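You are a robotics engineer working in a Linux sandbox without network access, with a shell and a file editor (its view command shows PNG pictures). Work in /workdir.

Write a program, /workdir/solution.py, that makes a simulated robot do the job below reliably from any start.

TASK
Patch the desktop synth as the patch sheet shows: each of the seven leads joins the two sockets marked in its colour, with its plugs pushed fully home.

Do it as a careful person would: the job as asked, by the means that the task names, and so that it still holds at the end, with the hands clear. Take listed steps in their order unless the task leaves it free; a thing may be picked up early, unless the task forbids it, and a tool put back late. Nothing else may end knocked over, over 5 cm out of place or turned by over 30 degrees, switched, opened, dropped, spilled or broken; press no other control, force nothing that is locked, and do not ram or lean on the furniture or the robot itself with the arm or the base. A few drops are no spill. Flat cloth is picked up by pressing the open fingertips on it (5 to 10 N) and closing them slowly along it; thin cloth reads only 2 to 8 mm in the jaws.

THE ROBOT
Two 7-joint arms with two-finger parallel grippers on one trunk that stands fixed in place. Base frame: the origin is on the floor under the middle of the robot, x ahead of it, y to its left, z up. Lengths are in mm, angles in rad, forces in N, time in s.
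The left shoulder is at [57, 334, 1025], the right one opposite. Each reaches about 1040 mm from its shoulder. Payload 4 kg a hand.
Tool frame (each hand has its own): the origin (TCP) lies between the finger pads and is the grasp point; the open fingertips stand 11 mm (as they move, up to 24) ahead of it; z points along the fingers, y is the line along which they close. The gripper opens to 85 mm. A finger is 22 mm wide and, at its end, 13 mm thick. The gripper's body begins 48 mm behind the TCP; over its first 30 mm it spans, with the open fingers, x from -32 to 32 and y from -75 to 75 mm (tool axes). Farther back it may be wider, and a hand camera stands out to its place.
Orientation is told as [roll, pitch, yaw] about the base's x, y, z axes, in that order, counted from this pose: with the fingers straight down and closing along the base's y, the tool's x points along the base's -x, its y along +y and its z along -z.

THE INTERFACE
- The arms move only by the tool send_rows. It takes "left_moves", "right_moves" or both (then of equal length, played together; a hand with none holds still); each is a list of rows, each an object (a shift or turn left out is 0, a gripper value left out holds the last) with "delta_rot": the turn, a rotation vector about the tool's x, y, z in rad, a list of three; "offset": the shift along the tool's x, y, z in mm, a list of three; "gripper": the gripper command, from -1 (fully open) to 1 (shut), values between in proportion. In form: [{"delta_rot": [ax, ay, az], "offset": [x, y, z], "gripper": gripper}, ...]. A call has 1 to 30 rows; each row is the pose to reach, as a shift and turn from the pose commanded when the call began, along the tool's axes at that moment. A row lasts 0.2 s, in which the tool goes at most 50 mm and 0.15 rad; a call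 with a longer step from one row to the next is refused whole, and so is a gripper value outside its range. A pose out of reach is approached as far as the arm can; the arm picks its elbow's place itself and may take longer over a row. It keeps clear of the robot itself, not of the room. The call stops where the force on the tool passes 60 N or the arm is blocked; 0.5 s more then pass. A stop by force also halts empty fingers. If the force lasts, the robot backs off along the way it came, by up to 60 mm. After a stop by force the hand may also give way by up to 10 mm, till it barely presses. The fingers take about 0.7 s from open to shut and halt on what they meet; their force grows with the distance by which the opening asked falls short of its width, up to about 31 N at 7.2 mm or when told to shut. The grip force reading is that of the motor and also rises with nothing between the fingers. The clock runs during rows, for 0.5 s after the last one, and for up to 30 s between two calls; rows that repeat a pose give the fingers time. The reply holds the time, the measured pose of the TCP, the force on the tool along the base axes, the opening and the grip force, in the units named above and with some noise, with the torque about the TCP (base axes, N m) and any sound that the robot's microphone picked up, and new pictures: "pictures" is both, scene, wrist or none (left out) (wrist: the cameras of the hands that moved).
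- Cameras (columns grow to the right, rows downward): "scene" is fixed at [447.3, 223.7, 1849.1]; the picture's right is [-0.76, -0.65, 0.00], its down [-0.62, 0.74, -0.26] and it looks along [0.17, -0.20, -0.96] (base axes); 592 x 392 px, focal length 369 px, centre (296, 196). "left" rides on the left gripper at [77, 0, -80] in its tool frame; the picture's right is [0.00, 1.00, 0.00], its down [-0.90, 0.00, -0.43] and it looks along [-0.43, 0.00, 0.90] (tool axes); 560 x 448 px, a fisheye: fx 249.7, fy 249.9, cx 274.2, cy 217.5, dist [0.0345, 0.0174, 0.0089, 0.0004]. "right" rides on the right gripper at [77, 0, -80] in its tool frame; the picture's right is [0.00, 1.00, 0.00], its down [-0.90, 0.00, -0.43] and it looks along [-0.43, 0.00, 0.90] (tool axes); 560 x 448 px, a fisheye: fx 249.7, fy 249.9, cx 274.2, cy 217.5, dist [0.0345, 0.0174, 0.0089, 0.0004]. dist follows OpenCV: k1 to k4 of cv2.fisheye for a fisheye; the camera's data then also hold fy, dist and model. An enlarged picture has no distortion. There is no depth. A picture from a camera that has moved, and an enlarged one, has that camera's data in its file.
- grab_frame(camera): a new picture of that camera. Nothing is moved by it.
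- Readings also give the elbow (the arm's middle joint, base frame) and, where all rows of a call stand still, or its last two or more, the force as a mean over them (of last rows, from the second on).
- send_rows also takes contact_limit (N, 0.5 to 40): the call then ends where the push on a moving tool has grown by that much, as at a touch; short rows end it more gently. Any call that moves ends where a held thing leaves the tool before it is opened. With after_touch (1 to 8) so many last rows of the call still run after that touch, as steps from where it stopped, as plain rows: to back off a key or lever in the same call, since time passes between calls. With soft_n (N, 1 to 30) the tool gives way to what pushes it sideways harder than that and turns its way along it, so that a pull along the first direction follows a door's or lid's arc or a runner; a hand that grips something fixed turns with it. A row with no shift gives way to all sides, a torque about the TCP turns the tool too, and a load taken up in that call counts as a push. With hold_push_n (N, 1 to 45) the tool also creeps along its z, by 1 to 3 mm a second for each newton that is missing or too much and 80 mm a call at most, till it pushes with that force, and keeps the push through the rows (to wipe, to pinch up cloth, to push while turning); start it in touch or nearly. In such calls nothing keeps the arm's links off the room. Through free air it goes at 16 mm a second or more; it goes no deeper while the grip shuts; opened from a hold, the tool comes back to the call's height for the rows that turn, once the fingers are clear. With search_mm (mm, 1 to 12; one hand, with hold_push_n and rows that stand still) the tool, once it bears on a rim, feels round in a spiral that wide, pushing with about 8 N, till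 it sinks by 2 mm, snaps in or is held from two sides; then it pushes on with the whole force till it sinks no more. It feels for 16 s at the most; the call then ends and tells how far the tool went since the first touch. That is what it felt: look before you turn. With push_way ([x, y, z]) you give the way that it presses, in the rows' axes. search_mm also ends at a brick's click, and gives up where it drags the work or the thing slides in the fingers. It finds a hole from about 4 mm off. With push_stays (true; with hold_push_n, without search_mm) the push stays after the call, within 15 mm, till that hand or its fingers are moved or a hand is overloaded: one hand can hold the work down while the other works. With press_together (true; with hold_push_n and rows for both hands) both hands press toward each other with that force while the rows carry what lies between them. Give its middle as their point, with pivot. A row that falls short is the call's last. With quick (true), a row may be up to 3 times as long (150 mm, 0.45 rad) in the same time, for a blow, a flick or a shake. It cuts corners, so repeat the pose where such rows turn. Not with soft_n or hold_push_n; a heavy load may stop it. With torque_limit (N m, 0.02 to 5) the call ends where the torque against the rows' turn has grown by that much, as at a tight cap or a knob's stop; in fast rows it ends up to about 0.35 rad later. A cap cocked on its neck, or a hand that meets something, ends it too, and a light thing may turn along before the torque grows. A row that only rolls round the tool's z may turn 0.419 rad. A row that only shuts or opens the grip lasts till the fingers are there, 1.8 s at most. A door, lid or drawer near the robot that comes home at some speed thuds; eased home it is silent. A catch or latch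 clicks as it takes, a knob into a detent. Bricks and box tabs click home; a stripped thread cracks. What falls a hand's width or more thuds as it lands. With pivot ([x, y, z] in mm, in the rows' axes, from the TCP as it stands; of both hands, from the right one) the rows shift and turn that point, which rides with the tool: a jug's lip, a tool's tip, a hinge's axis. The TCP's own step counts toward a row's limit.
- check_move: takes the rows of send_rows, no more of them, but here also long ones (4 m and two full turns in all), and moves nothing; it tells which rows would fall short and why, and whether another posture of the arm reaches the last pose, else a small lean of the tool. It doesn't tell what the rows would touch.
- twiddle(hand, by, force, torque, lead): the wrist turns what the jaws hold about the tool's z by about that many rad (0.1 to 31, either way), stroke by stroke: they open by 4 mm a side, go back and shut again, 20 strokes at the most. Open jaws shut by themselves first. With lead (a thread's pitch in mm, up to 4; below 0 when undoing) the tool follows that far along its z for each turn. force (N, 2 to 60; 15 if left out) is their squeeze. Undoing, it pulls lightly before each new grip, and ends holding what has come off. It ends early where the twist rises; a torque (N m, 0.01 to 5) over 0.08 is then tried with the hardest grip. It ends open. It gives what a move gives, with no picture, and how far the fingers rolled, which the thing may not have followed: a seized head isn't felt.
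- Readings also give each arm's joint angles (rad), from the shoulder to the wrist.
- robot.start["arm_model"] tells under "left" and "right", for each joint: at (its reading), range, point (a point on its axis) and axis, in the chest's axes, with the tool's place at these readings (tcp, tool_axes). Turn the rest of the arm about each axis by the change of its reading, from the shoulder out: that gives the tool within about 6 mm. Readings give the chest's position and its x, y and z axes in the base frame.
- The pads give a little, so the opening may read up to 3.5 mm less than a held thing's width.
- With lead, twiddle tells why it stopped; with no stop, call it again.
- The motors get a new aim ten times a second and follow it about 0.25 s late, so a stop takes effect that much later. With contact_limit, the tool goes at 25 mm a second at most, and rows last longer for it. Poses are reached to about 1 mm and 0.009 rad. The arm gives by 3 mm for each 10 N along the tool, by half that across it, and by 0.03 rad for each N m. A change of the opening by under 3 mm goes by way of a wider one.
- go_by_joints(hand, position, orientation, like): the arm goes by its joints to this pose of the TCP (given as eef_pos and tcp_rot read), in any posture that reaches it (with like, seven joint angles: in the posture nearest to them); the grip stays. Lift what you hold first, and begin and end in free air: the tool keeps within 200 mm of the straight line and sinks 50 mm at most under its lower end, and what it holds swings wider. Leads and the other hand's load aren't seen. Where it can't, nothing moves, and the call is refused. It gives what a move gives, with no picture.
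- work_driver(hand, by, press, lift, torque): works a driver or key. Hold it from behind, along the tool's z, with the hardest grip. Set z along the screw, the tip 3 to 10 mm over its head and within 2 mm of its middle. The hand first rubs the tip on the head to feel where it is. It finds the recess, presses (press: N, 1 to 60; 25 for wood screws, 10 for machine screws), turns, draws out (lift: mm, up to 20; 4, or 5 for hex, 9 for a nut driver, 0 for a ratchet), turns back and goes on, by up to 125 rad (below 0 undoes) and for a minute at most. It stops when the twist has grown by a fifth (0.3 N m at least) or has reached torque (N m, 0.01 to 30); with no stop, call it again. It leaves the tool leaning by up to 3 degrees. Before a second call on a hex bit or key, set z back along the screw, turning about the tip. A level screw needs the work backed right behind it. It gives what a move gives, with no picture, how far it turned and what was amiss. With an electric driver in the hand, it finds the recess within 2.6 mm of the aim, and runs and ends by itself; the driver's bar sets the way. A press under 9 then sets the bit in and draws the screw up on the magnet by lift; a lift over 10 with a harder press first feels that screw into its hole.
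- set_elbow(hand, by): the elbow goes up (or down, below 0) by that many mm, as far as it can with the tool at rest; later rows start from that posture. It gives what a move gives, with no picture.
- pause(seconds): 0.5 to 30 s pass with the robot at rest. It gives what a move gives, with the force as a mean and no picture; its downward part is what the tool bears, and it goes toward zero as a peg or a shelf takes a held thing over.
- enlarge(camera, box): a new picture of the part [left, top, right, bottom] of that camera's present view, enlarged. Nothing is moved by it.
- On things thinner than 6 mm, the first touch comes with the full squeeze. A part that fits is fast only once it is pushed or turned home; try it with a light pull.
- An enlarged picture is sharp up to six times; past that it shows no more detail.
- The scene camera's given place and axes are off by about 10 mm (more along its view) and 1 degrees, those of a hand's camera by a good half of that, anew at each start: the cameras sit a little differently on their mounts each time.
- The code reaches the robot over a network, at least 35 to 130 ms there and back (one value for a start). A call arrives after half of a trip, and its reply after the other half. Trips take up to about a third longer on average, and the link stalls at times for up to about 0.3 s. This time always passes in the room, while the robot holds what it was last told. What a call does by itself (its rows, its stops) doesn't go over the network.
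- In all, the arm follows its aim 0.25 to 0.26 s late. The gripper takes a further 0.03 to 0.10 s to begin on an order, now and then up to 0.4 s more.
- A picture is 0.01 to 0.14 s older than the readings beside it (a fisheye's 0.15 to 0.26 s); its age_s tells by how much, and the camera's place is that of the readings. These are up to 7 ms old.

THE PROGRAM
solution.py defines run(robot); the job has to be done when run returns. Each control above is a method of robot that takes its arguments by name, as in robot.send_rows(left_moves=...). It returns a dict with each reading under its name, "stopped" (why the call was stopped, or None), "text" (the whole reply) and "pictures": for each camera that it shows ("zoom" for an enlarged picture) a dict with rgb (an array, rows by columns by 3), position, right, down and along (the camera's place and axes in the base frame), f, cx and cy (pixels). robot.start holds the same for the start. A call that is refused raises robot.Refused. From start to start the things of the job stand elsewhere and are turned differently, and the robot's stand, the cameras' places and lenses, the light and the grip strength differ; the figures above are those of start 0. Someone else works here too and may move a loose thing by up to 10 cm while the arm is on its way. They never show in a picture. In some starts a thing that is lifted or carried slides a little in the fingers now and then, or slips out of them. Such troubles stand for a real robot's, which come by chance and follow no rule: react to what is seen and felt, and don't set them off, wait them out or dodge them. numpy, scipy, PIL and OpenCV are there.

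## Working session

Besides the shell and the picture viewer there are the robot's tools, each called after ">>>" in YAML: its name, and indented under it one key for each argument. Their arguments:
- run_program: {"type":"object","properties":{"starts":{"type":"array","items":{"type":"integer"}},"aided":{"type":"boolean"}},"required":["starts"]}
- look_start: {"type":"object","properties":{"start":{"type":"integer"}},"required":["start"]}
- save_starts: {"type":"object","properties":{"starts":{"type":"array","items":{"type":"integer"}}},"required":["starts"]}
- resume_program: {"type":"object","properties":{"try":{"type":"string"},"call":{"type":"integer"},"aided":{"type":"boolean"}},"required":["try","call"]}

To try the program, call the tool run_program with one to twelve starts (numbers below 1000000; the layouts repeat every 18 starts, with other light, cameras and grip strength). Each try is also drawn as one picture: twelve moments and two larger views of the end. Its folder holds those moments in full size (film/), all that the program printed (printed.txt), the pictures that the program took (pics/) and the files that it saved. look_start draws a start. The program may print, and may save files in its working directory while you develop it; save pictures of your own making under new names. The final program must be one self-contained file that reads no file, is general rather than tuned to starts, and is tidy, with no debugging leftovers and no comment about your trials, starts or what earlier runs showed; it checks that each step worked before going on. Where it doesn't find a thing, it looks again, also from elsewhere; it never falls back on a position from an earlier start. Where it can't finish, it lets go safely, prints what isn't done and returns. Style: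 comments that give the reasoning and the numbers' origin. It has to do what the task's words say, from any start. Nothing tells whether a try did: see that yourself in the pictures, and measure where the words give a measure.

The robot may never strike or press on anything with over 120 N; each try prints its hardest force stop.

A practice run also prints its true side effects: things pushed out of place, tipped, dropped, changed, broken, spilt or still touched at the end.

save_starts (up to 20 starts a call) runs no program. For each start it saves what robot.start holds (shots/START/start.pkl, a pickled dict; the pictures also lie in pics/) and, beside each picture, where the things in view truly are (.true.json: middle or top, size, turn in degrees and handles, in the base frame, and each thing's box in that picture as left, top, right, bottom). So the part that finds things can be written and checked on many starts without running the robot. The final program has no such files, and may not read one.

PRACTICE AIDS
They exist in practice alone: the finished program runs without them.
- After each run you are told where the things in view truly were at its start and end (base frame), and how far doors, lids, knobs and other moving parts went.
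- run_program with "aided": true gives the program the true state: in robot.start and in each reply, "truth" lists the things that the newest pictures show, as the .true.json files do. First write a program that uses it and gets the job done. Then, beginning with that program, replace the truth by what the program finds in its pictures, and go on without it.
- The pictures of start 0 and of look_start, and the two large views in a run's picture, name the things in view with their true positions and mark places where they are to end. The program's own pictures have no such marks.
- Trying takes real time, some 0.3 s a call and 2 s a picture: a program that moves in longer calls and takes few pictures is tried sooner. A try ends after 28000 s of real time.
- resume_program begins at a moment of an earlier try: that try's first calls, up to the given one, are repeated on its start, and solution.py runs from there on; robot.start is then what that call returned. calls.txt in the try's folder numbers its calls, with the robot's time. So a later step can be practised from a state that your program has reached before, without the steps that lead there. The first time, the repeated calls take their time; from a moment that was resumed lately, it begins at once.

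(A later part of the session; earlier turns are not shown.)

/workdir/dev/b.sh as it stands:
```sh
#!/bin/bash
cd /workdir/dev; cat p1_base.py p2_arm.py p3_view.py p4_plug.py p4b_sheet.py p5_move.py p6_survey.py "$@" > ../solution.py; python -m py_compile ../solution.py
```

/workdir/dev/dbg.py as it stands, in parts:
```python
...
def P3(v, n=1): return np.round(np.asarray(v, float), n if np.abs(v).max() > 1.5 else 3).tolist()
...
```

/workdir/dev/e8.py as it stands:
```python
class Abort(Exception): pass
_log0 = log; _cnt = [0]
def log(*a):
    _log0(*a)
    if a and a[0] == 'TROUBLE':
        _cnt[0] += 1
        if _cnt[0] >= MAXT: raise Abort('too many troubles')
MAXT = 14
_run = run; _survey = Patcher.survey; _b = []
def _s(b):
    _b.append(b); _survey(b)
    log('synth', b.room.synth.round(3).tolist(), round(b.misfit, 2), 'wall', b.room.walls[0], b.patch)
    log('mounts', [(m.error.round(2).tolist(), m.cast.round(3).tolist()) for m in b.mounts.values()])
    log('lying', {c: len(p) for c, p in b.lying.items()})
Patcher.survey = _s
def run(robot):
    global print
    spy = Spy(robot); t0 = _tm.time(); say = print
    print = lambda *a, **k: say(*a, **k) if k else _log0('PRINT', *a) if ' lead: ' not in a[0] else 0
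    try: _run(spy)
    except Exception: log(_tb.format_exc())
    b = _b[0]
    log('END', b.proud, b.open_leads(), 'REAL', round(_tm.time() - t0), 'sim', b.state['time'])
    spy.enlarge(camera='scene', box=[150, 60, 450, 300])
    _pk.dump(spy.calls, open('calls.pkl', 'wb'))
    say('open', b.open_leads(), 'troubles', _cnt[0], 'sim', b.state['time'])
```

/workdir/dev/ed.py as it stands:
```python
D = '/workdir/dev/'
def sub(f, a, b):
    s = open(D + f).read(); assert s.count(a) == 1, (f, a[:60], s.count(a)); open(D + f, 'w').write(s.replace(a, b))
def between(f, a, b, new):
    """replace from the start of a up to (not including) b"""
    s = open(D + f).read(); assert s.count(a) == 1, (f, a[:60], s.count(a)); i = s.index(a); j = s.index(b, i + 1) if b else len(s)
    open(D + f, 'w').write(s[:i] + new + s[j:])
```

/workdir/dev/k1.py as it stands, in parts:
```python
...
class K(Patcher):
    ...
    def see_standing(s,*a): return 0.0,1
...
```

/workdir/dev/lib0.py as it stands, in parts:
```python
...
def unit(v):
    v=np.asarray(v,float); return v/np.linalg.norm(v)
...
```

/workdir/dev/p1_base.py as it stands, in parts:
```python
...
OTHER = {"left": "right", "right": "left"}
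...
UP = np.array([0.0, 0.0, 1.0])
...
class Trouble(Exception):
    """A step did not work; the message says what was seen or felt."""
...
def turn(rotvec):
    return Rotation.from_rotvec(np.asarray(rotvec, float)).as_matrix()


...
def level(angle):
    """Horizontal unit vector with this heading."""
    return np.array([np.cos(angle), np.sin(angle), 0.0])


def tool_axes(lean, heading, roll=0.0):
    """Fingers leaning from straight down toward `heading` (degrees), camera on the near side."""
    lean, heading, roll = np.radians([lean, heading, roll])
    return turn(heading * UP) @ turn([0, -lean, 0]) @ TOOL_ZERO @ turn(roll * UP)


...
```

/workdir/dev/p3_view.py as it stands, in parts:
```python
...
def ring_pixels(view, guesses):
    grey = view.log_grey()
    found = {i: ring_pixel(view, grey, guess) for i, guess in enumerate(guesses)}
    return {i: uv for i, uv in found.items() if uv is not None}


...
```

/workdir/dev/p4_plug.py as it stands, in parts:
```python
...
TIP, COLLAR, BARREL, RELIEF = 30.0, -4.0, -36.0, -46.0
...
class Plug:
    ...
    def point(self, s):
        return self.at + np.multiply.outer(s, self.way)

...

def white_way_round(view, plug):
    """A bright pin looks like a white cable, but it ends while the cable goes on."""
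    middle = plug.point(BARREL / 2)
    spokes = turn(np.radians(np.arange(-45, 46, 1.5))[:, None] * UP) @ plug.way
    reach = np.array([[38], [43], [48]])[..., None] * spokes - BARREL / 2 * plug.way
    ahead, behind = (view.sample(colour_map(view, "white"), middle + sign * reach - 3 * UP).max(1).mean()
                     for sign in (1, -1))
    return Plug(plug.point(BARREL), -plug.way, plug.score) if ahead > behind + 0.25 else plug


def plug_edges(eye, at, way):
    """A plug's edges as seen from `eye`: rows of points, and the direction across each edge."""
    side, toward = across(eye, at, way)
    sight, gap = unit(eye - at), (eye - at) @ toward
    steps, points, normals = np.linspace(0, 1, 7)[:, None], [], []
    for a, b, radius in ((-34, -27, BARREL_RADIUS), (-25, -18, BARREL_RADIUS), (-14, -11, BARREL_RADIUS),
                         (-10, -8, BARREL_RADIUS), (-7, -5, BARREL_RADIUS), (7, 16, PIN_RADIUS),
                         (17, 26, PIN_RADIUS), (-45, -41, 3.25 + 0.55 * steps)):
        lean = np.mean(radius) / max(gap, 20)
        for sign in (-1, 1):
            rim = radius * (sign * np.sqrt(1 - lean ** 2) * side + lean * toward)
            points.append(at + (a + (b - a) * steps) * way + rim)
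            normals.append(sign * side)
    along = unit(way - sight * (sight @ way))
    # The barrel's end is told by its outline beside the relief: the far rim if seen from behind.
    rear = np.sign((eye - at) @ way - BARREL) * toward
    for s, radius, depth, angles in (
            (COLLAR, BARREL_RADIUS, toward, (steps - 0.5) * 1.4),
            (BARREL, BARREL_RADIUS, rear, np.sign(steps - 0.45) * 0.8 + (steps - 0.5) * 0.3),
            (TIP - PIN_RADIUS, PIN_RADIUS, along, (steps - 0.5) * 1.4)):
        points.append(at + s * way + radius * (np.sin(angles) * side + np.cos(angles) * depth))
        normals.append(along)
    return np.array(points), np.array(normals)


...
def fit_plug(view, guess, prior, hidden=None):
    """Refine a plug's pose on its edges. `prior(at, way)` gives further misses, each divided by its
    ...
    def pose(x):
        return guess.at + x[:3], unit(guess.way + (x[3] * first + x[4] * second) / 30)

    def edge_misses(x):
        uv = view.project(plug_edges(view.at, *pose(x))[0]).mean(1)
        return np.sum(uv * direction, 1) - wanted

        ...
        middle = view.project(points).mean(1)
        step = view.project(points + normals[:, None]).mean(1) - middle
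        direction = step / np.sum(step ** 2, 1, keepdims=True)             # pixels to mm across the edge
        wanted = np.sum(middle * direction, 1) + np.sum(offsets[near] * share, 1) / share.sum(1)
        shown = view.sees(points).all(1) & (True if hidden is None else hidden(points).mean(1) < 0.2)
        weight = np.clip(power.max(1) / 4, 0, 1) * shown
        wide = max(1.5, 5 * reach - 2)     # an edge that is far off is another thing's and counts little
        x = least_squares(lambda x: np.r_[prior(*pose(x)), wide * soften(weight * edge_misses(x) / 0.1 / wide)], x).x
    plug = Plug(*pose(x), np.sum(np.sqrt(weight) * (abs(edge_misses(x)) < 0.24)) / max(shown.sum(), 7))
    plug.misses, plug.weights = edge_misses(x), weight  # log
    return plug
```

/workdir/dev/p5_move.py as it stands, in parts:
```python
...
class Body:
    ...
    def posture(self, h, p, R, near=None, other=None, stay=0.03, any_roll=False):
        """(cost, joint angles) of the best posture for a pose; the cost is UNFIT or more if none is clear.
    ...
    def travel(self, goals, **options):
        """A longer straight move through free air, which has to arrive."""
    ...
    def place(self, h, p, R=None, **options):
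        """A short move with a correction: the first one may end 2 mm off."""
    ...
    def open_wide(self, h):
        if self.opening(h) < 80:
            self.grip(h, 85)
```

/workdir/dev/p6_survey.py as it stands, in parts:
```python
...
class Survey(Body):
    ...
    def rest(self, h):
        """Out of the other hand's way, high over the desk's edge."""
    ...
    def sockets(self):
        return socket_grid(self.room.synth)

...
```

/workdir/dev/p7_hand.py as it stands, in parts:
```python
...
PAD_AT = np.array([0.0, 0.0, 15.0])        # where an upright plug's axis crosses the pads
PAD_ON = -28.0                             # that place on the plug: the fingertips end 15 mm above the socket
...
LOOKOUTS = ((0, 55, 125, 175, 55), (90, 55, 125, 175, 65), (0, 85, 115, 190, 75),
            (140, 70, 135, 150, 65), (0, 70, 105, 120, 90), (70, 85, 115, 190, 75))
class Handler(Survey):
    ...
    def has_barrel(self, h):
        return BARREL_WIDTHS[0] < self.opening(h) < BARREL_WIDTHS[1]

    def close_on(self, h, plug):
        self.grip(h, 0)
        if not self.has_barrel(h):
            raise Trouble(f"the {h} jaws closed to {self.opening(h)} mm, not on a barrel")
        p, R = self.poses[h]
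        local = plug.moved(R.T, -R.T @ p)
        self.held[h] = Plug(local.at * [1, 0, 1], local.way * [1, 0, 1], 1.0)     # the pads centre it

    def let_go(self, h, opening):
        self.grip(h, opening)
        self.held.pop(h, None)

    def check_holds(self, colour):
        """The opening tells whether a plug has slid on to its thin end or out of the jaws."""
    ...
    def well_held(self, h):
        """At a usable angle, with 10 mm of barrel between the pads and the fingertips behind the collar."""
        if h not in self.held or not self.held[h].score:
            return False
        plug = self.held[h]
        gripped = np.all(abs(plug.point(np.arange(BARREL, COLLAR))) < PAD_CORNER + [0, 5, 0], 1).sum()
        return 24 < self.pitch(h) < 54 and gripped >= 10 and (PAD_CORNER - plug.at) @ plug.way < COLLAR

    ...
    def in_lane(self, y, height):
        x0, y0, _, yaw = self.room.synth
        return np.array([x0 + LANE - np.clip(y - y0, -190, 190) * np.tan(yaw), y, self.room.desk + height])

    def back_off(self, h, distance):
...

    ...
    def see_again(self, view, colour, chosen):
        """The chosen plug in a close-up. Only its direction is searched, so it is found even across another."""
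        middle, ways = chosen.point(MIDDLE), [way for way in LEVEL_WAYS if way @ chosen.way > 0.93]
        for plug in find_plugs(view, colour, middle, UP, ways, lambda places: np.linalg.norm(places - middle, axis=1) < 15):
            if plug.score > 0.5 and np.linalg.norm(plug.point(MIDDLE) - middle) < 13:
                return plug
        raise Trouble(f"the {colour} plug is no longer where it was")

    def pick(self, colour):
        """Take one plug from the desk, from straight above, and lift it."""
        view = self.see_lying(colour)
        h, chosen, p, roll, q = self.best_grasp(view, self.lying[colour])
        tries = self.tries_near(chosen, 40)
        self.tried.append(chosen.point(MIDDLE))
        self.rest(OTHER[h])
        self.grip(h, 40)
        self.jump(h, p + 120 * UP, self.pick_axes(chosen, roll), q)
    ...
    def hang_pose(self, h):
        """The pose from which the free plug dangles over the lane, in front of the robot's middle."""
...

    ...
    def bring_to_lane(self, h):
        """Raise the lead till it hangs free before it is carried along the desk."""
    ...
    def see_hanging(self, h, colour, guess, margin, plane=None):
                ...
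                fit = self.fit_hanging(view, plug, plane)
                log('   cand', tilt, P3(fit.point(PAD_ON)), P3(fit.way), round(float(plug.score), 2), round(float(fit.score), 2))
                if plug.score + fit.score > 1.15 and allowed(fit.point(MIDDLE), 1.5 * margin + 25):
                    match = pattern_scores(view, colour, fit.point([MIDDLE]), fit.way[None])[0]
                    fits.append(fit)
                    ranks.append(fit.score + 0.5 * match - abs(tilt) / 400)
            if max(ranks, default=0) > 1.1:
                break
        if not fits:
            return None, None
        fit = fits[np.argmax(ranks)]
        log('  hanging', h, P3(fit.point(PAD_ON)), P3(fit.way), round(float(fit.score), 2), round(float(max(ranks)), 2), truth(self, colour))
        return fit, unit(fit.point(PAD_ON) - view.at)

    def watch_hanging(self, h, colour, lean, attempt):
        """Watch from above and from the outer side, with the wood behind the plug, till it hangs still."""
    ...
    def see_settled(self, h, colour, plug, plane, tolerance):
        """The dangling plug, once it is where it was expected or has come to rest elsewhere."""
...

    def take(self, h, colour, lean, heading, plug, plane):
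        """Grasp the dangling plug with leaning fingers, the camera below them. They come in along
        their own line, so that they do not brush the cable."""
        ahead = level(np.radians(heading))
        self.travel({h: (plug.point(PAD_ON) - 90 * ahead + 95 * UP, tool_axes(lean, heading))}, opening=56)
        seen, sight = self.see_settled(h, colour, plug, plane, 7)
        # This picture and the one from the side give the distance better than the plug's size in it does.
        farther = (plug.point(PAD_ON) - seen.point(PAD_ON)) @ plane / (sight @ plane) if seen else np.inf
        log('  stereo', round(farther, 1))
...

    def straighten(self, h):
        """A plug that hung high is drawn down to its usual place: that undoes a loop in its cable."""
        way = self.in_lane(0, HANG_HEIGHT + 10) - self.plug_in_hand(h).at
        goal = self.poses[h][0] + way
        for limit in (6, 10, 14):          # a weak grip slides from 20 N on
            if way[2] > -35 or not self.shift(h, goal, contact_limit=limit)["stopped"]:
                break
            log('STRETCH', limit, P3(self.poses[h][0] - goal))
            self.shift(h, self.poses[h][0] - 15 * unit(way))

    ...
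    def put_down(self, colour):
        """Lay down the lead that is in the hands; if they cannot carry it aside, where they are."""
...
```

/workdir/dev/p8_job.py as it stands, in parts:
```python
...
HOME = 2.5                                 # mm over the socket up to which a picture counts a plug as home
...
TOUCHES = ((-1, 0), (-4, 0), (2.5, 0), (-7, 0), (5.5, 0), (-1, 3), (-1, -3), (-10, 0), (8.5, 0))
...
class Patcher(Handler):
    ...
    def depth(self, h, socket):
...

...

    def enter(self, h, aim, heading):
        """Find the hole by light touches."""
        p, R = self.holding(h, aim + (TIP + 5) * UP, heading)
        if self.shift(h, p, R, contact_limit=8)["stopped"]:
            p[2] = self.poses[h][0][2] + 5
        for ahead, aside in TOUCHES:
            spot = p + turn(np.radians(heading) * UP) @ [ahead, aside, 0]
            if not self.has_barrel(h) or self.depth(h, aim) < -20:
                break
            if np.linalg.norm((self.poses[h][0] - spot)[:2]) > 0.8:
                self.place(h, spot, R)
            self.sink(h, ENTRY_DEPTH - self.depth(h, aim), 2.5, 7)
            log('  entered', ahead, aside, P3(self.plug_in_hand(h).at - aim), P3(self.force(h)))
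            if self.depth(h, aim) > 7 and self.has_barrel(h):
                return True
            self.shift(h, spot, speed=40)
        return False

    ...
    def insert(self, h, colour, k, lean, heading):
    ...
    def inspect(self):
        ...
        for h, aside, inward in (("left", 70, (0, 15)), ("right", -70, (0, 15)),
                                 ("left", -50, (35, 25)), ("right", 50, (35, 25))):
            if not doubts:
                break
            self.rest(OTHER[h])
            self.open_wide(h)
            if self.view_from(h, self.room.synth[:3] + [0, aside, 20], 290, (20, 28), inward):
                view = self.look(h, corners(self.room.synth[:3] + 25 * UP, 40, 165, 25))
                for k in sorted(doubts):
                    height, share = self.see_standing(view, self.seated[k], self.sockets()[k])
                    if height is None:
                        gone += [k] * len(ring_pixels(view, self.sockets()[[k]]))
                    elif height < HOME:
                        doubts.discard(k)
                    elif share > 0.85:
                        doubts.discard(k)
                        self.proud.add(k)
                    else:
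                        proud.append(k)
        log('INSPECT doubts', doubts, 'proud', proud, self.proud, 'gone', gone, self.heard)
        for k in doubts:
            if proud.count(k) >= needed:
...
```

```bash
cd /workdir; for r in 020_start206 020_start211; do echo == $r; grep -n -B32 "did not go into" runs/$r/log.txt | grep -E "entered" | head -0; awk '/  rings|in hand|entered|did not go into|  moved|hanging|stereo/{a[n++]=$0} /did not go into/{for(i=n-24;i<n;i++)print a[i]}' runs/$r/log.txt | cut -c1-170; done
```

```text
== 020_start206
  hanging left [579.2, -20.8, 954.2] [0.014, 0.15, -0.989] 1.0 1.48 
  hanging left [578.0, -26.9, 956.1] [0.002, 0.113, -0.994] 0.89 1.37 
  moved [1.8, 1.3, 0.6] bow -5
  rings [[0.851, 0.317], [0.895, 0.183], [0.785, 0.202], [0.593, 0.215], [0.525, 0.192], [0.436, 0.409], [0.439, 0.262], [0.403, 0.16], [0.4, 0.087], [0.352, 0.006]] [0.0
  in hand right [15.6, 0.0, 40.2] 40 -> [([-0.263, -0.0, 0.091], 0.6), ([1.6, -4.6, -0.2], 0.83)] 
  hanging right [579.9, 21.4, 955.2] [-0.473, 0.133, -0.871] 0.64 1.09 
  hanging right [580.6, 21.6, 954.2] [-0.503, 0.153, -0.851] 0.79 1.23 
  hanging right [579.1, 20.0, 954.0] [-0.432, 0.252, -0.866] 0.65 1.15 
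  hanging right [580.5, 20.3, 955.9] [-0.484, 0.181, -0.856] 0.73 1.22 
  stereo -11.1
  hanging right [577.6, 14.0, 959.3] [-0.326, 0.38, -0.866] 0.99 1.49 
  moved [0.8, 0.3, -1.9] bow 0
  rings [[0.583, -0.132], [0.596, -0.202], [0.421, -0.17], [0.326, -0.151], [0.29, -0.126], [0.227, -0.054], [0.207, -0.203], [0.188, -0.33], [0.171, -0.34], [0.115, -0.3
  in hand right [16.3, 0.0, 36.0] 38 -> [([0.251, -0.06, -0.153], 0.34), ([3.3, -4.2, -0.6], 0.55)] 
  entered -1 0 [-2.3, -1.2, 26.5] [-0.4, -1.2, 0.8]
  entered -4 0 [-3.2, -3.0, 26.3] [-1.0, -0.2, 0.7]
  entered 2.5 0 [2.8, -0.2, 26.3] [-0.6, -0.2, 0.9]
  entered -7 0 [-4.8, -3.9, 26.6] [-0.7, 0.3, 0.8]
  entered 5.5 0 [4.0, 3.0, 26.5] [-0.2, 0.7, 0.9]
  entered -1 3 [-3.7, 2.0, 26.8] [0.1, -1.6, 1.4]
  entered -1 -3 [1.1, -3.3, 26.5] [-0.4, -0.2, 1.0]
  entered -10 0 [-6.9, -7.0, 24.3] [-0.8, -0.9, 0.3]
  entered 8.5 0 [6.1, 6.0, 26.7] [-0.9, -1.2, 0.9]
TROUBLE yellow the yellow plug did not go into its socket t 268.3
== 020_start211
  hanging right [594.5, 1.4, 937.3] [-0.084, 0.044, -0.995] 0.79 1.29 
  moved [1.161, -0.215, -1.108] bow -2
  hanging left [615.8, -19.5, 937.6] [-0.144, -0.084, -0.986] 0.89 1.39 
  hanging left [615.8, -21.2, 936.3] [-0.148, -0.042, -0.988] 0.93 1.43 
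  hanging left [614.5, -19.5, 939.1] [-0.142, -0.052, -0.989] 0.89 1.39 
  stereo 3.1
  hanging left [616.1, -20.0, 939.1] [-0.156, -0.022, -0.988] 1.0 1.5 
  hanging left [616.0, -20.2, 939.1] [-0.155, -0.023, -0.988] 1.0 1.5 
  moved [-3.3, 0.8, 1.4] bow -2
  rings [[-0.18, -0.571], [-0.417, -0.484], [-0.337, -0.465], [-0.251, -0.481]] [0.983, 0.038, 0.0]
  in hand left [19.7, -0.0, 32.0] 38 -> [([-1.6, -0.0, -1.6], 0.67), ([-0.6, -1.4, -1.7], 0.67)] 
  entered -1 0 [-1.8, 0.4, 20.8] [2.3, -2.7, 2.2]
  rings [[-0.907, 0.748], [-0.939, 0.851], [-0.967, 1.079]] [0.937, 0.844, 0.625, 0.682, 0.0]
  in hand right [14.5, 0.0, 36.2] 38 -> [([0.383, -0.042, -0.409], 0.55), ([-1.3, 2.1, -0.1], 0.36)] 
  entered -1 0 [1.0, -1.6, 28.3] [-2.1, -1.2, 0.8]
  entered -4 0 [-3.5, -2.3, 29.5] [0.7, 0.1, 1.2]
  entered 2.5 0 [0.9, 2.9, 29.5] [-0.2, -0.2, 1.0]
  entered -7 0 [-5.4, -2.8, 29.7] [-1.0, 0.1, 1.4]
  entered 5.5 0 [3.9, 1.8, 29.3] [-0.3, 0.3, 1.3]
  entered -1 3 [-3.2, 1.6, 29.6] [-0.7, 0.1, 0.7]
  entered -1 -3 [1.2, -3.2, 27.7] [-0.5, -0.9, -0.1]
  entered -10 0 [-8.4, -6.1, 29.7] [0.1, -1.0, 0.3]
  entered 8.5 0 [6.9, 4.6, 29.7] [0.3, 0.1, 1.3]
TROUBLE red the red plug did not go into its socket t 1190.7
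  moved [1.161, -0.215, -1.108] bow -2
  hanging left [615.8, -19.5, 937.6] [-0.144, -0.084, -0.986] 0.89 1.39 
  hanging left [615.8, -21.2, 936.3] [-0.148, -0.042, -0.988] 0.93 1.43 
  hanging left [614.5, -19.5, 939.1] [-0.142, -0.052, -0.989] 0.89 1.39 
  stereo 3.1
  hanging left [616.1, -20.0, 939.1] [-0.156, -0.022, -0.988] 1.0 1.5 
  hanging left [616.0, -20.2, 939.1] [-0.155, -0.023, -0.988] 1.0 1.5 
  moved [-3.3, 0.8, 1.4] bow -2
  rings [[-0.18, -0.571], [-0.417, -0.484], [-0.337, -0.465], [-0.251, -0.481]] [0.983, 0.038, 0.0]
  in hand left [19.7, -0.0, 32.0] 38 -> [([-1.6, -0.0, -1.6], 0.67), ([-0.6, -1.4, -1.7], 0.67)] 
  entered -1 0 [-1.8, 0.4, 20.8] [2.3, -2.7, 2.2]
  rings [[-0.907, 0.748], [-0.939, 0.851], [-0.967, 1.079]] [0.937, 0.844, 0.625, 0.682, 0.0]
  in hand right [14.5, 0.0, 36.2] 38 -> [([0.383, -0.042, -0.409], 0.55), ([-1.3, 2.1, -0.1], 0.36)] 
  entered -1 0 [1.0, -1.6, 28.3] [-2.1, -1.2, 0.8]
  entered -4 0 [-3.5, -2.3, 29.5] [0.7, 0.1, 1.2]
  entered 2.5 0 [0.9, 2.9, 29.5] [-0.2, -0.2, 1.0]
  entered -7 0 [-5.4, -2.8, 29.7] [-1.0, 0.1, 1.4]
  entered 5.5 0 [3.9, 1.8, 29.3] [-0.3, 0.3, 1.3]
  entered -1 3 [-3.2, 1.6, 29.6] [-0.7, 0.1, 0.7]
  entered -1 -3 [1.2, -3.2, 27.7] [-0.5, -0.9, -0.1]
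  entered -10 0 [-8.4, -6.1, 29.7] [0.1, -1.0, 0.3]
  entered 8.5 0 [6.9, 4.6, 29.7] [0.3, 0.1, 1.3]
TROUBLE red the red plug did not go into its socket t 1190.7
    raise Trouble(f"the {colour} plug did not go into its socket")
  hanging left [615.8, -19.5, 937.6] [-0.144, -0.084, -0.986] 0.89 1.39 
  hanging left [615.8, -21.2, 936.3] [-0.148, -0.042, -0.988] 0.93 1.43 
  hanging left [614.5, -19.5, 939.1] [-0.142, -0.052, -0.989] 0.89 1.39 
  stereo 3.1
  hanging left [616.1, -20.0, 939.1] [-0.156, -0.022, -0.988] 1.0 1.5 
  hanging left [616.0, -20.2, 939.1] [-0.155, -0.023, -0.988] 1.0 1.5 
  moved [-3.3, 0.8, 1.4] bow -2
  rings [[-0.18, -0.571], [-0.417, -0.484], [-0.337, -0.465], [-0.251, -0.481]] [0.983, 0.038, 0.0]
  in hand left [19.7, -0.0, 32.0] 38 -> [([-1.6, -0.0, -1.6], 0.67), ([-0.6, -1.4, -1.7], 0.67)] 
  entered -1 0 [-1.8, 0.4, 20.8] [2.3, -2.7, 2.2]
  rings [[-0.907, 0.748], [-0.939, 0.851], [-0.967, 1.079]] [0.937, 0.844, 0.625, 0.682, 0.0]
  in hand right [14.5, 0.0, 36.2] 38 -> [([0.383, -0.042, -0.409], 0.55), ([-1.3, 2.1, -0.1], 0.36)] 
  entered -1 0 [1.0, -1.6, 28.3] [-2.1, -1.2, 0.8]
  entered -4 0 [-3.5, -2.3, 29.5] [0.7, 0.1, 1.2]
  entered 2.5 0 [0.9, 2.9, 29.5] [-0.2, -0.2, 1.0]
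  entered -7 0 [-5.4, -2.8, 29.7] [-1.0, 0.1, 1.4]
  entered 5.5 0 [3.9, 1.8, 29.3] [-0.3, 0.3, 1.3]
  entered -1 3 [-3.2, 1.6, 29.6] [-0.7, 0.1, 0.7]
  entered -1 -3 [1.2, -3.2, 27.7] [-0.5, -0.9, -0.1]
  entered -10 0 [-8.4, -6.1, 29.7] [0.1, -1.0, 0.3]
  entered 8.5 0 [6.9, 4.6, 29.7] [0.3, 0.1, 1.3]
TROUBLE red the red plug did not go into its socket t 1190.7
    raise Trouble(f"the {colour} plug did not go into its socket")
<run_path>.Trouble: the red plug did not go into its socket
```

```bash
cd /workdir; cat runs/020_*/log.txt runs/019_*/log.txt | awk '/  entered/{last=$2" "$3; n++} /  pushed/{if(n){c[last]++}; n=0} END{for(k in c)print k, c[k]}'; grep -c "  pushed" runs/020_*/log.txt; grep -h "  pushed" runs/020_*/log.txt | grep -v "snap True" | cut -c1-120
```

```text
2.5 0 18
-1 0 215
8.5 0 1
-4 0 50
-1 3 1
-7 0 4
5.5 0 1
runs/020_start184/log.txt:14
runs/020_start198/log.txt:14
runs/020_start199/log.txt:18
runs/020_start200/log.txt:15
runs/020_start203/log.txt:14
runs/020_start205/log.txt:15
runs/020_start206/log.txt:14
runs/020_start207/log.txt:14
runs/020_start208/log.txt:14
runs/020_start209/log.txt:15
runs/020_start211/log.txt:7
runs/020_start219/log.txt:15
  pushed right yellow 0 [-1.8, 1.5, 26.0] snap False pitch 28 heading 40
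  pushed right white 0 [-0.3, -0.6, 20.1] snap False pitch 28 heading 37
  pushed right green 0 [3.2, 0.5, 17.6] snap False pitch 28 heading 36
  pushed right orange 0 [-3.1, -0.3, 29.5] snap False pitch 28 heading 37
  pushed right orange 0 [-3.2, -1.8, 25.9] snap False pitch 28 heading 39
  pushed right blue 1.6 [-0.4, -0.9, 26.7] snap False pitch 38 heading 36
  pushed left orange 6.3 [-2.9, 1.1, 26.6] snap False pitch 40 heading -44
  pushed left blue 3.5 [-0.7, 1.8, 25.8] snap False pitch 38 heading -44
```

```bash
cd /workdir; cat > /tmp/fix1.py <<'EOF'
import sys; sys.path.insert(0,'/workdir/dev')
from ed import *
# 1: askew plugs
between('p7_hand.py', '    def take(self, h, colour, lean, heading, plug, plane):', '    def straighten(self, h):', '''    def grasp_axes(self, plug, lean, heading):
        """The cable keeps some of its bend. Where that bows toward the hand, the pin points ahead,
        and the hand has to lean farther or its body would push the cable away."""
        ahead = level(np.radians(heading))
        bow = np.degrees(np.arcsin(np.clip(plug.way @ ahead, -0.2, 0.2)))
        slant = np.arcsin(plug.way @ np.cross(UP, ahead))      # the pads set it straight from up to 0.15 rad
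        roll = turn((slant - np.clip(slant, -0.15, 0.15)) * ahead)
        return roll @ tool_axes(min(lean + max(0.4 * bow, 0), 48) + bow, heading)

    def grasp_heading(self, h, plug, lean, preferred):
        """A plug that hangs far askew is taken from a side from which it is seen to lean sideways."""
        options = []
        for rank, inward in enumerate((preferred, 38, 8, 54, -8, 70)):
            heading = self.heading(h, self.in_lane(0, 0), inward)
            R = self.grasp_axes(plug, lean, heading)
            cost = self.posture(h, plug.point(PAD_ON) - R @ PAD_AT, R)[0]
            log('   heading', inward, round(float(plug.way @ level(np.radians(heading))), 2), round(cost, 1)) if abs(plug.way[2]) < 0.94 or not rank else 0
            options.append((max(abs(plug.way @ level(np.radians(heading))), 0.35) + 0.02 * rank + 0.004 * cost, heading))
        return min(options)[1]

    def draw_near(self, h, plug, lean, heading):
        p = plug.point(PAD_ON) - 90 * level(np.radians(heading)) + 95 * UP
        if np.linalg.norm(p - self.poses[h][0]) > 15:
            self.travel({h: (p, tool_axes(lean, heading))}, opening=56)

    def take(self, h, colour, lean, inward, plug, plane):
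        """Grasp the dangling plug with leaning fingers, the camera below them. They come in along
        their own line, so that they do not brush the cable."""
        self.draw_near(h, plug, lean, self.heading(h, self.in_lane(0, 0), min(inward, 22)))
        seen, sight = self.see_settled(h, colour, plug, plane, 7)
        # This picture and the one from the side give the distance five times better than the plug's
        # size in it does, unless the line of sight grazes the plane.
        miss = (plug.point(PAD_ON) - seen.point(PAD_ON)) @ plane if seen else np.inf
        if abs(miss) > 8:
            raise Trouble(f"two pictures of the dangling {colour} plug disagree")
        log('  stereo', round(miss, 1), round(sight @ plane, 2))
        plug = seen.moved(np.eye(3), miss * (sight @ plane) / ((sight @ plane) ** 2 + 0.2 ** 2) * sight)
        heading = self.grasp_heading(h, plug, lean, inward)
        self.draw_near(h, plug, lean, heading)
        ahead = level(np.radians(heading))
        plane = unit(np.cross(plug.way, np.cross(UP, ahead)))
        for more in (0, 5, 10):
            R = self.grasp_axes(plug, lean + more, heading)
            self.travel({h: (plug.point(PAD_ON) - R @ PAD_AT, R)}, speed=70)
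            # From between the fingers the plug looks about 2 mm farther off than it is.
            expected = plug.moved(np.eye(3), 2 * ahead)
            seen, _ = self.see_settled(h, colour, expected, plane, 3.5)
            moved = seen.point(PAD_ON) - expected.point(PAD_ON) if seen else np.zeros(3)
            log('  moved', P3(moved @ turn(np.radians(heading) * UP)), 'bow', round(float(plug.way @ ahead), 2))
            if abs(moved[2]) > max(4.5, abs(moved @ ahead)):   # it has slid in the other hand
                plug = plug.moved(np.eye(3), moved[2] * UP)
            elif abs(moved @ ahead) < 7:
                return self.close_on(h, plug.moved(np.eye(3), moved * (np.linalg.norm(moved) > 3.5)))
            else:
                self.back_off(h, 30)
        raise Trouble(f"the dangling {colour} plug moves away from the {h} hand")

    def take_dangling(self, colour, leans, attempt):
        (holder,) = self.held
        h = OTHER[holder]
        if np.linalg.norm(self.poses[holder][0] - self.hang_pose(holder)[0]) > 30:
            self.rest(h)
            self.bring_to_lane(holder)
        self.open_wide(h)
        for k in range(len(LOOKOUTS)):
            plug, plane = self.watch_hanging(h, colour, leans[h], attempt + k)
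            if plug:
                break
        else:
            self.check_holds(colour)
            self.put_down(colour)
            raise Trouble(f"no {colour} plug was seen dangling")
        try:
            self.take(h, colour, leans[h], (22, 38, 8)[attempt % 3], plug, plane)
            self.straighten(h)
        except Trouble:
            self.let_go(h, 56)
            self.back_off(h, 70)
            raise
        if not self.well_held(h):          # it is kept: each further hand-over turns the lead by a quarter
            raise Trouble(f"the {colour} plug hung too far askew to be held well")

''')
# 4: weak fits
sub('p7_hand.py', '''        if not fits:
            return None, None
''', '''        if max(ranks, default=0) < 0.9:
            return None, None
''')
# 2: enter
sub('p8_job.py', '''    def enter(self, h, aim, heading):
''', '''    def touch_places(self, depths):
        """A pin that came down on the funnel's rim sank a little deeper: the hole is next to that place."""
        yield from TOUCHES
        deepest = max(depths, key=depths.get)
        if depths[deepest] > np.median(list(depths.values())) + 1:
            yield from map(tuple, deepest + 2.7 * np.array([[-1, 0], [0, -1], [0, 1], [1, 0]]))

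    def enter(self, h, aim, heading):
''')
sub('p8_job.py', '''        for ahead, aside in TOUCHES:
''', '''        depths = {}
        for ahead, aside in self.touch_places(depths):
''')
sub('p8_job.py', '''            if self.depth(h, aim) > 7 and self.has_barrel(h):
''', '''            depths[ahead, aside] = self.depth(h, aim)
            if depths[ahead, aside] > 7 and self.has_barrel(h):
''')
# 3: white
between('p4_plug.py', 'def white_way_round(view, plug):', 'def plug_edges(', '')
sub('p4_plug.py', '''    plug.misses, plug.weights = edge_misses(x), weight  # log
    return plug
''', '''    return plug


def white_way_round(view, plug):
    """A bright pin has the colour of a white cable, so only the edges tell which way such a plug lies."""
    def lying_flat(at, way):
        return np.array([at[2] - plug.at[2], way[2] / 0.02])

    turned = Plug(plug.point(BARREL), -plug.way, plug.score)
    return max(plug, turned, key=lambda guess: fit_plug(view, guess, lying_flat).score)
''')
sub('p4_plug.py', '''    plug = Plug(*pose(x), np.sum(np.sqrt(weight) * (abs(edge_misses(x)) < 0.24)) / max(shown.sum(), 7))
    return plug
''', '''    return Plug(*pose(x), np.sum(np.sqrt(weight) * (abs(edge_misses(x)) < 0.24)) / max(shown.sum(), 7))
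''')
EOF
python /tmp/fix1.py; cat dev/t30.py; awk '/^INSPECT/{print FILENAME, $0}' runs/020_*/log.txt | cut -c1-140; awk '/synth check/{s=$0} /standing/{print}' runs/020_start199/log.txt | cut -c1-150 | head -40
```

```text
import re,glob,ast,numpy as np
H=[]
for f in sorted(glob.glob('runs/01[6-9]_*/log.txt')):
    L=[l.replace('np.float64','') for l in open(f)]
    for i,l in enumerate(L):
        if l.startswith('INSPECT'):
            j=i-1; rows=[]
            while j>0 and 'synth check' not in L[j]:
                if L[j].startswith('  standing'):
                    m=re.match(r'  standing (\w+) ([-\d.]+) (\[[^]]*\]) (\[\(.*\)\])',L[j]); fits=ast.literal_eval(m.group(4))
                    fit=fits[int(fits[1][1]>fits[0][1]+0.08)]
                    if fit[1]>0.5 and float(m.group(2))>0.25: rows.append((m.group(1),fit[0][2],fit[1]))
                j-=1
            hs=np.array([r[1] for r in rows]); H+=list(hs)
            print(f[5:17],len(hs),'med %.1f'%np.median(hs),'high',[r for r in rows if r[1]>1.9], 'snags',sum(x.startswith('SNAG') for x in L[:i]))
print(np.percentile(H,[5,25,50,75,90,95,99]))
runs/020_start184/log.txt INSPECT doubts set() proud [] set() gone [] {'snap': 14, 'pop': 0}
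runs/020_start198/log.txt INSPECT doubts set() proud [] set() gone [7] {'snap': 14, 'pop': 0}
runs/020_start199/log.txt INSPECT doubts set() proud [2, 3, 5, 9, 14] {10, 11, 12, 6} gone [] {'snap': 14, 'pop': 0}
runs/020_start199/log.txt INSPECT doubts set() proud [3] set() gone [] {'snap': 14, 'pop': 0}
runs/020_start200/log.txt INSPECT doubts set() proud [] {15} gone [] {'snap': 14, 'pop': 0}
runs/020_start200/log.txt INSPECT doubts set() proud [] set() gone [] {'snap': 14, 'pop': 0}
runs/020_start203/log.txt INSPECT doubts set() proud [3] set() gone [] {'snap': 14, 'pop': 0}
runs/020_start205/log.txt INSPECT doubts set() proud [] set() gone [] {'snap': 14, 'pop': 0}
runs/020_start206/log.txt INSPECT doubts set() proud [] set() gone [] {'snap': 14, 'pop': 0}
runs/020_start207/log.txt INSPECT doubts set() proud [] set() gone [] {'snap': 14, 'pop': 0}
runs/020_start208/log.txt INSPECT doubts set() proud [] set() gone [] {'snap': 14, 'pop': 0}
runs/020_start209/log.txt INSPECT doubts set() proud [] set() gone [] {'snap': 14, 'pop': 0}
runs/020_start219/log.txt INSPECT doubts set() proud [2, 2] set() gone [] {'snap': 14, 'pop': 0}
  standing red 1.0 [-0.2, -1.0, 3.3] [([0.0, -1.1, 2.5], 0.71), ([0.0, -1.1, 2.5], 0.71)] 
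  standing yellow 0.98 [0.0, -0.6, 2.4] [([-0.495, -0.46, 1.265], 0.85), ([-0.3, -0.7, 2.9], 0.93)] 
  standing white 0.66 [1.0, 1.0, 22.0] [([-0.3, -0.6, 2.7], 0.76), ([0.6, 0.6, 20.8], 0.25)] 
  standing green 0.85 [-0.6, -0.6, 12.7] [([-0.1, -0.1, 3.3], 0.72), ([-0.2, -0.3, 12.2], 0.64)] 
  standing blue 0.79 [0.1, 0.0, 4.3] [([0.0, 0.1, 3.3], 0.82), ([0.0, 0.1, 3.3], 0.82)] 
  standing orange 1.0 [0.0, 0.0, 4.5] [([-0.1, 0.2, 2.8], 0.93), ([-0.1, 0.2, 2.8], 0.93)] 
  standing purple 0.67 [1.0, 0.2, 4.0] [([0.151, 0.168, 0.197], 0.77), ([0.2, 0.1, 2.8], 0.75)] 
  standing red 0.98 [-0.7, 0.0, 3.9] [([-0.2, -0.3, 3.1], 0.79), ([-0.2, -0.4, 3.0], 0.79)] 
  standing green 1.0 [-0.2, -0.1, 4.4] [([-0.2, -0.0, 3.8], 0.86), ([-0.2, -0.0, 3.8], 0.86)] 
  standing yellow 1.0 [-0.4, -0.3, 4.2] [([0.1, -0.2, 3.3], 0.93), ([0.1, -0.2, 3.3], 0.93)] 
  standing white 0.89 [1.0, 1.0, 3.8] [([0.2, 0.1, 3.0], 0.93), ([0.2, 0.1, 3.0], 0.93)] 
  standing purple 0.9 [-0.1, 0.0, 2.8] [([0.157, 0.051, 0.41], 0.71), ([0.156, 0.051, 0.409], 0.71)] 
  standing blue 0.69 [-0.2, 0.1, 3.6] [([0.193, 0.112, 0.192], 0.56), ([0.2, -0.0, 2.9], 0.76)] 
  standing orange 0.84 [-0.1, -0.4, 3.4] [([-0.03, 0.18, -1.009], 0.76), ([0.0, 0.1, 3.5], 0.8)] 
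  standing white 0.69 [-1.0, 1.0, 4.0] [([-0.1, 0.2, -2.0], 0.84), ([-0.224, 0.283, 0.877], 0.94)] 
  standing green 1.0 [-0.217, 0.739, -0.348] [([-0.3, 0.8, -2.4], 0.51), ([-0.3, 0.8, -2.4], 0.51)] 
  standing blue 0.4 [-0.5, 0.0, 2.0] [([-0.013, 0.428, 0.277], 0.52), ([-0.028, 0.442, 0.349], 0.57)] 
  standing red 0.89 [-0.625, 0.75, -1.0] [([-0.281, 0.225, 0.635], 0.95), ([-0.281, 0.224, 0.638], 0.95)] 
  standing blue 0.64 [-1.0, 0.0, -1.5] [([0.225, 0.21, -0.746], 0.82), ([-0.1, 0.2, -2.6], 0.66)] 
  standing yellow 0.94 [0.379, -0.172, 1.172] [([0.662, -0.0, 0.497], 0.86), ([0.662, 0.001, 0.495], 0.86)] 
  standing white 0.72 [1.0, -1.0, -1.167] [([0.791, -0.074, -0.481], 0.93), ([0.791, -0.074, -0.483], 0.93)] 
  standing green 1.0 [0.279, -0.279, 1.186] [([0.675, 0.159, -0.122], 0.85), ([0.677, 0.161, -0.124], 0.85)] 
  standing orange 0.72 [-1.0, -1.0, 4.0] [([0.607, 0.298, -0.887], 0.93), ([0.5, 0.2, 2.6], 0.8)] 
  standing red 1.0 [-0.105, -0.632, 1.395] [([0.306, -0.613, 1.128], 0.86), ([0.308, -0.614, 1.128], 0.86)] 
  standing yellow 0.97 [0.667, -1.0, -0.5] [([-0.1, -0.2, 1.6], 0.93), ([-0.1, -0.2, 1.6], 0.93)] 
  standing white 0.65 [1.0, 1.0, 19.5] [([-0.024, -0.272, 1.481], 0.71), ([1.0, 1.0, 19.5], 0.25)] 
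  standing green 0.86 [0.2, -0.1, 11.2] [([-0.014, 0.086, -0.892], 0.56), ([0.1, -0.2, 10.7], 0.65)] 
  standing blue 0.95 [0.5, 0.0, 8.4] [([0.1, 0.1, 1.9], 0.94), ([0.1, 0.1, 11.1], 0.66)] 
  standing orange 0.6 [1.0, 1.0, 3.8] [([0.462, 0.219, -1.185], 0.71), ([0.4, 0.1, 1.6], 0.92)] 
  standing purple 0.8 [0.1, -0.1, 1.8] [([0.031, -0.097, 1.45], 0.75), ([0.035, -0.099, 1.479], 0.76)] 
  standing red 0.98 [-0.143, 0.0, 1.429] [([0.2, -0.1, 1.7], 0.86), ([0.2, -0.1, 1.7], 0.86)] 
  standing green 1.0 [0.1, 0.1, 2.0] [([0.1, 0.1, 2.0], 0.86), ([0.1, 0.1, 2.0], 0.86)] 
  standing yellow 1.0 [-0.4, -0.1, 2.7] [([0.0, 0.0, 2.2], 1.0), ([0.0, 0.1, 2.2], 0.93)] 
  standing white 0.78 [1.0, 1.0, 2.9] [([0.2, 0.2, 1.9], 0.93), ([0.2, 0.2, 2.2], 0.93)] 
  standing purple 0.57 [0.065, 0.065, 1.306] [([0.255, -0.052, 1.379], 0.9), ([0.255, -0.054, 1.378], 0.9)] 
  standing blue 0.99 [-0.1, 0.1, 2.2] [([0.1, -0.1, 1.8], 0.92), ([0.1, -0.0, 1.8], 0.92)] 
  standing orange 0.57 [1.0, 0.3, 2.0] [([0.227, 0.151, -1.029], 0.69), ([0.231, 0.152, -1.047], 0.75)] 
  standing green 0.97 [-1.0, 1.0, 4.8] [([-0.253, 0.59, -0.936], 0.52), ([-0.2, 0.6, 5.9], 0.55)] 
```

```bash
cd /workdir; cat > /tmp/fix2.py <<'EOF'
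import sys; sys.path.insert(0,'/workdir/dev')
from ed import *
sub('p8_job.py', '''                for k in sorted(doubts):
                    height, share = self.see_standing(view, self.seated[k], self.sockets()[k])
                    if height is None:
                        gone += [k] * len(ring_pixels(view, self.sockets()[[k]]))
                    elif height < HOME:
''', '''                seen = {k: self.see_standing(view, colour, self.sockets()[k]) for k, colour in self.seated.items()}
                heights = [height for height, _ in seen.values() if height is not None]
                usual = np.clip(np.median(heights + [0]), -2, 4)       # a picture may have them all 3 mm too high
                log('  usual', round(usual, 1), {k: (round(v[0] - usual, 1), round(v[1], 2)) for k, v in seen.items() if k in doubts and v[0] is not None and v[0] - usual > 1.5})
                for k in sorted(doubts):
                    height, share = seen[k]
                    if height is None:
                        gone += [k] * len(ring_pixels(view, self.sockets()[[k]]))
                    elif height - usual < HOME:
''')
EOF
python /tmp/fix2.py; dev/b.sh p7_hand.py p8_job.py p9_run.py dbg.py e8.py; time python dev/t34.py $(cd runs; ls -d 020_* 019_*) 2>&1 | cut -c1-200; cat dev/k1.py | head -70
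```

```text
start180 far [(-1.0, [1.0, 0.64, 0.58]), (-1.0, [1.0, 0.7, 0.6])] close [(-1.0, [0.95, 0.63, 0.58]), (-1.0, [1.0, 0.63, 0.64])]
start180 far [(-0.5, [0.88, 0.68, 0.66]), (-0.9, [0.88, 0.82, 0.82])] close [(-0.5, [0.74, 0.68, 0.58])]
start181 far [(-1.0, [1.0, 0.69, 0.69]), (-1.0, [0.99, 0.69, 0.64])] close [(-1.0, [0.95, 0.64, 0.6]), (-1.0, [1.0, 0.77, 0.58])]
start183 far [(-0.9, [1.0, 0.71, 0.7]), (-1.0, [0.73, 0.6, 0.69])] close [(-0.9, [1.0, 0.76, 0.76]), (-1.0, [0.79, 0.65, 0.68])]
start184 far [(-1.0, [0.95, 0.64, 0.65]), (-1.0, [1.0, 0.74, 0.63])] close [(-1.0, [1.0, 0.63, 0.64]), (-1.0, [0.95, 0.63, 0.58])]
start187 far [(-1.0, [0.95, 0.63, 0.6]), (-1.0, [1.0, 0.72, 0.71])] close [(-1.0, [0.95, 0.63, 0.6]), (-1.0, [1.0, 0.64, 0.65])]
start189 far [(-0.9, [1.0, 0.63, 0.62]), (-0.9, [1.0, 0.65, 0.62])] close [(-0.9, [0.84, 0.63, 0.7]), (-0.9, [0.84, 0.63, 0.7])]
start192 far [(-1.0, [0.99, 0.8, 0.73]), (-1.0, [0.99, 0.81, 0.81])] close [(-1.0, [0.95, 0.64, 0.75]), (-1.0, [0.89, 0.64, 0.58])]
start195 far [(-1.0, [0.95, 0.65, 0.58]), (-1.0, [0.95, 0.75, 0.73])] close [(-1.0, [0.95, 0.66, 0.6]), (-1.0, [0.78, 0.65, 0.63])]
start197 far [(-1.0, [0.89, 0.71, 0.63]), (-1.0, [0.95, 0.74, 0.71])] close [(-1.0, [0.95, 0.63, 0.6]), (-1.0, [0.75, 0.61, 0.65])]
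start184 far [(-1.0, [1.0, 0.65, 0.66]), (-1.0, [0.95, 0.75, 0.67])] close [(-1.0, [0.95, 0.63, 0.59]), (-1.0, [0.95, 0.64, 0.58])]
start198 far [(-1.0, [1.0, 0.65, 0.59]), (-1.0, [1.0, 0.68, 0.62])] close [(-1.0, [0.95, 0.64, 0.63]), (-1.0, [1.0, 0.65, 0.68])]
start199 far [(-1.0, [1.0, 0.64, 0.58]), (-1.0, [0.95, 0.75, 0.58])] close [(-1.0, [0.95, 0.63, 0.65]), (-1.0, [1.0, 0.64, 0.65])]
start200 far [(-1.0, [0.95, 0.66, 0.67]), (-1.0, [0.95, 0.69, 0.69])] close [(-1.0, [0.95, 0.65, 0.64]), (-1.0, [1.0, 0.64, 0.64])]
start203 far [(-1.0, [0.95, 0.69, 0.68]), (-1.0, [1.0, 0.66, 0.65])] close [(-1.0, [0.95, 0.64, 0.58]), (-1.0, [1.0, 0.64, 0.68])]
start205 far [(-1.0, [1.0, 0.74, 0.77]), (-1.0, [1.0, 0.8, 0.77])] close [(-1.0, [0.95, 0.65, 0.58]), (-1.0, [0.94, 0.65, 0.64])]
start206 far [(-1.0, [1.0, 0.74, 0.69]), (-1.0, [1.0, 0.76, 0.76])] close [(-1.0, [0.95, 0.59, 0.63])]
start207 far [(-0.9, [1.0, 0.66, 0.76]), (-0.9, [0.95, 0.71, 0.74])] close [(-0.9, [0.84, 0.7, 0.7]), (-0.9, [0.84, 0.64, 0.74])]
start208 far [(-1.0, [0.95, 0.65, 0.63]), (-1.0, [1.0, 0.63, 0.68])] close [(-1.0, [0.95, 0.66, 0.68]), (-1.0, [1.0, 0.65, 0.66])]
start209 far [(-1.0, [1.0, 0.71, 0.7]), (-1.0, [1.0, 0.68, 0.65])] close [(-1.0, [1.0, 0.65, 0.63]), (-1.0, [0.95, 0.64, 0.58])]
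start211 far [(-1.0, [1.0, 0.64, 0.75]), (-1.0, [1.0, 0.61, 0.68])] close [(-1.0, [1.0, 0.7, 0.68]), (-1.0, [0.95, 0.8, 0.8])]
start211 far [(-1.0, [0.89, 0.77, 0.63]), (0.3, [0.84, 0.59, 0.63])] close [(-1.0, [0.95, 0.75, 0.76])]
start219 far [(-0.9, [1.0, 0.64, 0.72]), (-1.0, [0.89, 0.74, 0.66])] close [(-0.9, [0.95, 0.63, 0.58]), (-1.0, [0.93, 0.63, 0.62])]
# kinematics-only stand-in: checks code paths and postures
import sys,pickle,json,glob,os; sys.path.insert(0,'/workdir'); os.chdir('/tmp')
import solution as S
from solution import *
LOGS=[]
S.log=lambda *a: LOGS.append(' '.join(map(str,a)))
class Fake:
    class Refused(Exception): pass
    def __init__(s,n):
        s.start=pickle.load(open(f'/workdir/shots/{n}/start.pkl','rb')); s.truth=[]
        chest=np.array(s.start['chest position']); s.arms={h:Arm(s.start['arm_model'][h],chest) for h in HANDS}
        s.q={h:np.array(s.start[h+'_joint angles']) for h in HANDS}; s.w={h:85. for h in HANDS}; s.t=0; s.worst=[]
        s.pose={h:(np.array(s.start[h+'_eef_pos']),Rotation.from_euler('xyz',s.start[h+'_tcp_rot']).as_matrix()@TOOL_ZERO) for h in HANDS}
    def reply(s,**k):
        r=dict(time=round(s.t,1),stopped=None,**k)
        for h in HANDS:
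            r.update({h+'_eef_pos':s.pose[h][0],h+'_tcp_rot':Rotation.from_matrix(s.pose[h][1]@TOOL_ZERO).as_euler('xyz'),h+'_joint angles':s.q[h],h+'_width':s.w[h],h+'_wrist_force':[0,0,0]})
        return r
    def pause(s,seconds): s.t+=seconds; return s.reply()
    def go_by_joints(s,hand,position,orientation,like):
        s.t+=1.5+abs(np.array(like)-s.q[hand]).max(); s.q[hand]=np.array(like); s.pose[hand]=(np.array(position),Rotation.from_euler('xyz',orientation).as_matrix()@TOOL_ZERO); return s.reply()
    def send_rows(s,contact_limit=None,**k):
        paths={}; dt=0
        for h in HANDS:
            if h+'_moves' not in k: continue
            row=k[h+'_moves'][-1]; p,R=s.pose[h]; off=R@np.array(row.get('offset',[0,0,0.]))
            p2,R2=p+off,R@turn(row.get('delta_rot',[0,0,0]))
            if contact_limit and contact_limit>20 and off[2]<0: p2=p+off*(1-14/-off[2])
            dt=max(dt,.2*len(k[h+'_moves']),np.linalg.norm(off)/25*bool(contact_limit))
            if 'gripper' in row: s.w[h]=max(14.,(1-row['gripper'])*42.5)
            paths[h]=s.arms[h].track(s.q[h][None],p2,R2)[:,0]; s.pose[h]=(p2,R2)
        s.t+=dt+.8
        for i in np.linspace(0,1,8):
            q=dict(s.q); q.update({h:P[int(i*(len(P)-1))] for h,P in paths.items()})
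            for h in paths:
                balls=s.arms[h].balls(q[h])[0]; room=(s.b.room.distance(balls)-RADII); o=s.arms[OTHER[h]].balls(q[OTHER[h]])[0]
                apart=(np.linalg.norm(balls[:,None]-o,axis=-1)-RADII[:,None]-RADII).min()
                fr=[f.name for f in __import__('traceback').extract_stack()[:-1] if f.name not in('glide','travel','shift','thread','swing_to','place')][-1]
                s.worst.append((fr,h,round(room[4:].min()),round(apart),round(float(s.arms[h].slack(q[h]).min()),2),round(float(q[h][3]),2),round(float(q[h][5]),2)))
        for h,P in paths.items():
            err=np.linalg.norm(s.arms[h].forward(P[-1])[2][0]-s.pose[h][0])
            if err>8: LOGS.append(f'SHORT {fr} {h} {err:.0f} {s.pose[h][0].round()}')
            s.q[h]=P[-1]
        return s.reply()
class K(Patcher):
    def look(s,h,points): return None
    def frame(s,h): return None
    def find_wall(s,v): s.room.walls[0]=s.room.synth[1]-525
    def see_again(s,v,c,chosen): return chosen
    def plugs_on_desk(s,view,colour): return s.true[colour]
    def landing(s,v,p,t): return 0,36,np.r_[p.point(MIDDLE)[:2],765],np.r_[p.point(MIDDLE)[:2],765]
    def follow_synth(s,h): pass
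    def push(s,h,socket,limit):
        s.nudge(h,[-(TIP-s.depth(h,socket))*UP]); s.heard['snap']+=1; return 0
    def measure_in_hand(s,*a): pass
    def socket_offset(s,*a): return np.zeros(3)
    def see_standing(s,*a): return 0.0,1
    def see_hanging(s,h,colour,guess,margin,plane=None):
        if margin>40: s.dangle=Plug(s.in_lane(0,HANG_HEIGHT)+s.rng.normal(0,[12,12,4]),np.r_[s.rng.normal(0,.07,2),-1])
        p,R=s.poses[h]; return s.dangle,unit(s.dangle.point(PAD_ON)-(p+R@CAMERA_AT))
def play(n):
    del LOGS[:]
    r=Fake(n); b=r.b=K(r); b.rng=np.random.default_rng(n); seen={}
    for f in glob.glob(f'/workdir/shots/{n}/pics/*.true.json'):
        d=json.load(open(f))
        for t in (d if isinstance(d,list) else d.get('things',[])):
            if 'plug' in t['name']: seen.setdefault(t['name'].split()[0],set()).add(tuple(t['centre']))
    ym=lambda c:np.mean([k[1] for k in seen[c]]); y0=min((ym('yellow')-113,ym('yellow')+113),key=lambda y:abs(y-(ym('red')+ym('green'))/2+50)); sg=np.sign(ym('yellow')-y0); x0=np.mean([c[0] for c in seen['yellow']])+128
    seen.setdefault('purple',{(600,y0+222,747),(598,y0+266,747)}); seen.setdefault('orange',{(690,y0-400,747),(680,y0-440,747)})
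    seen.setdefault('blue',{(690,y0+440,747),(680,y0+480,747)})
real	2m14.177s
user	2m9.495s
sys	0m0.908s
```

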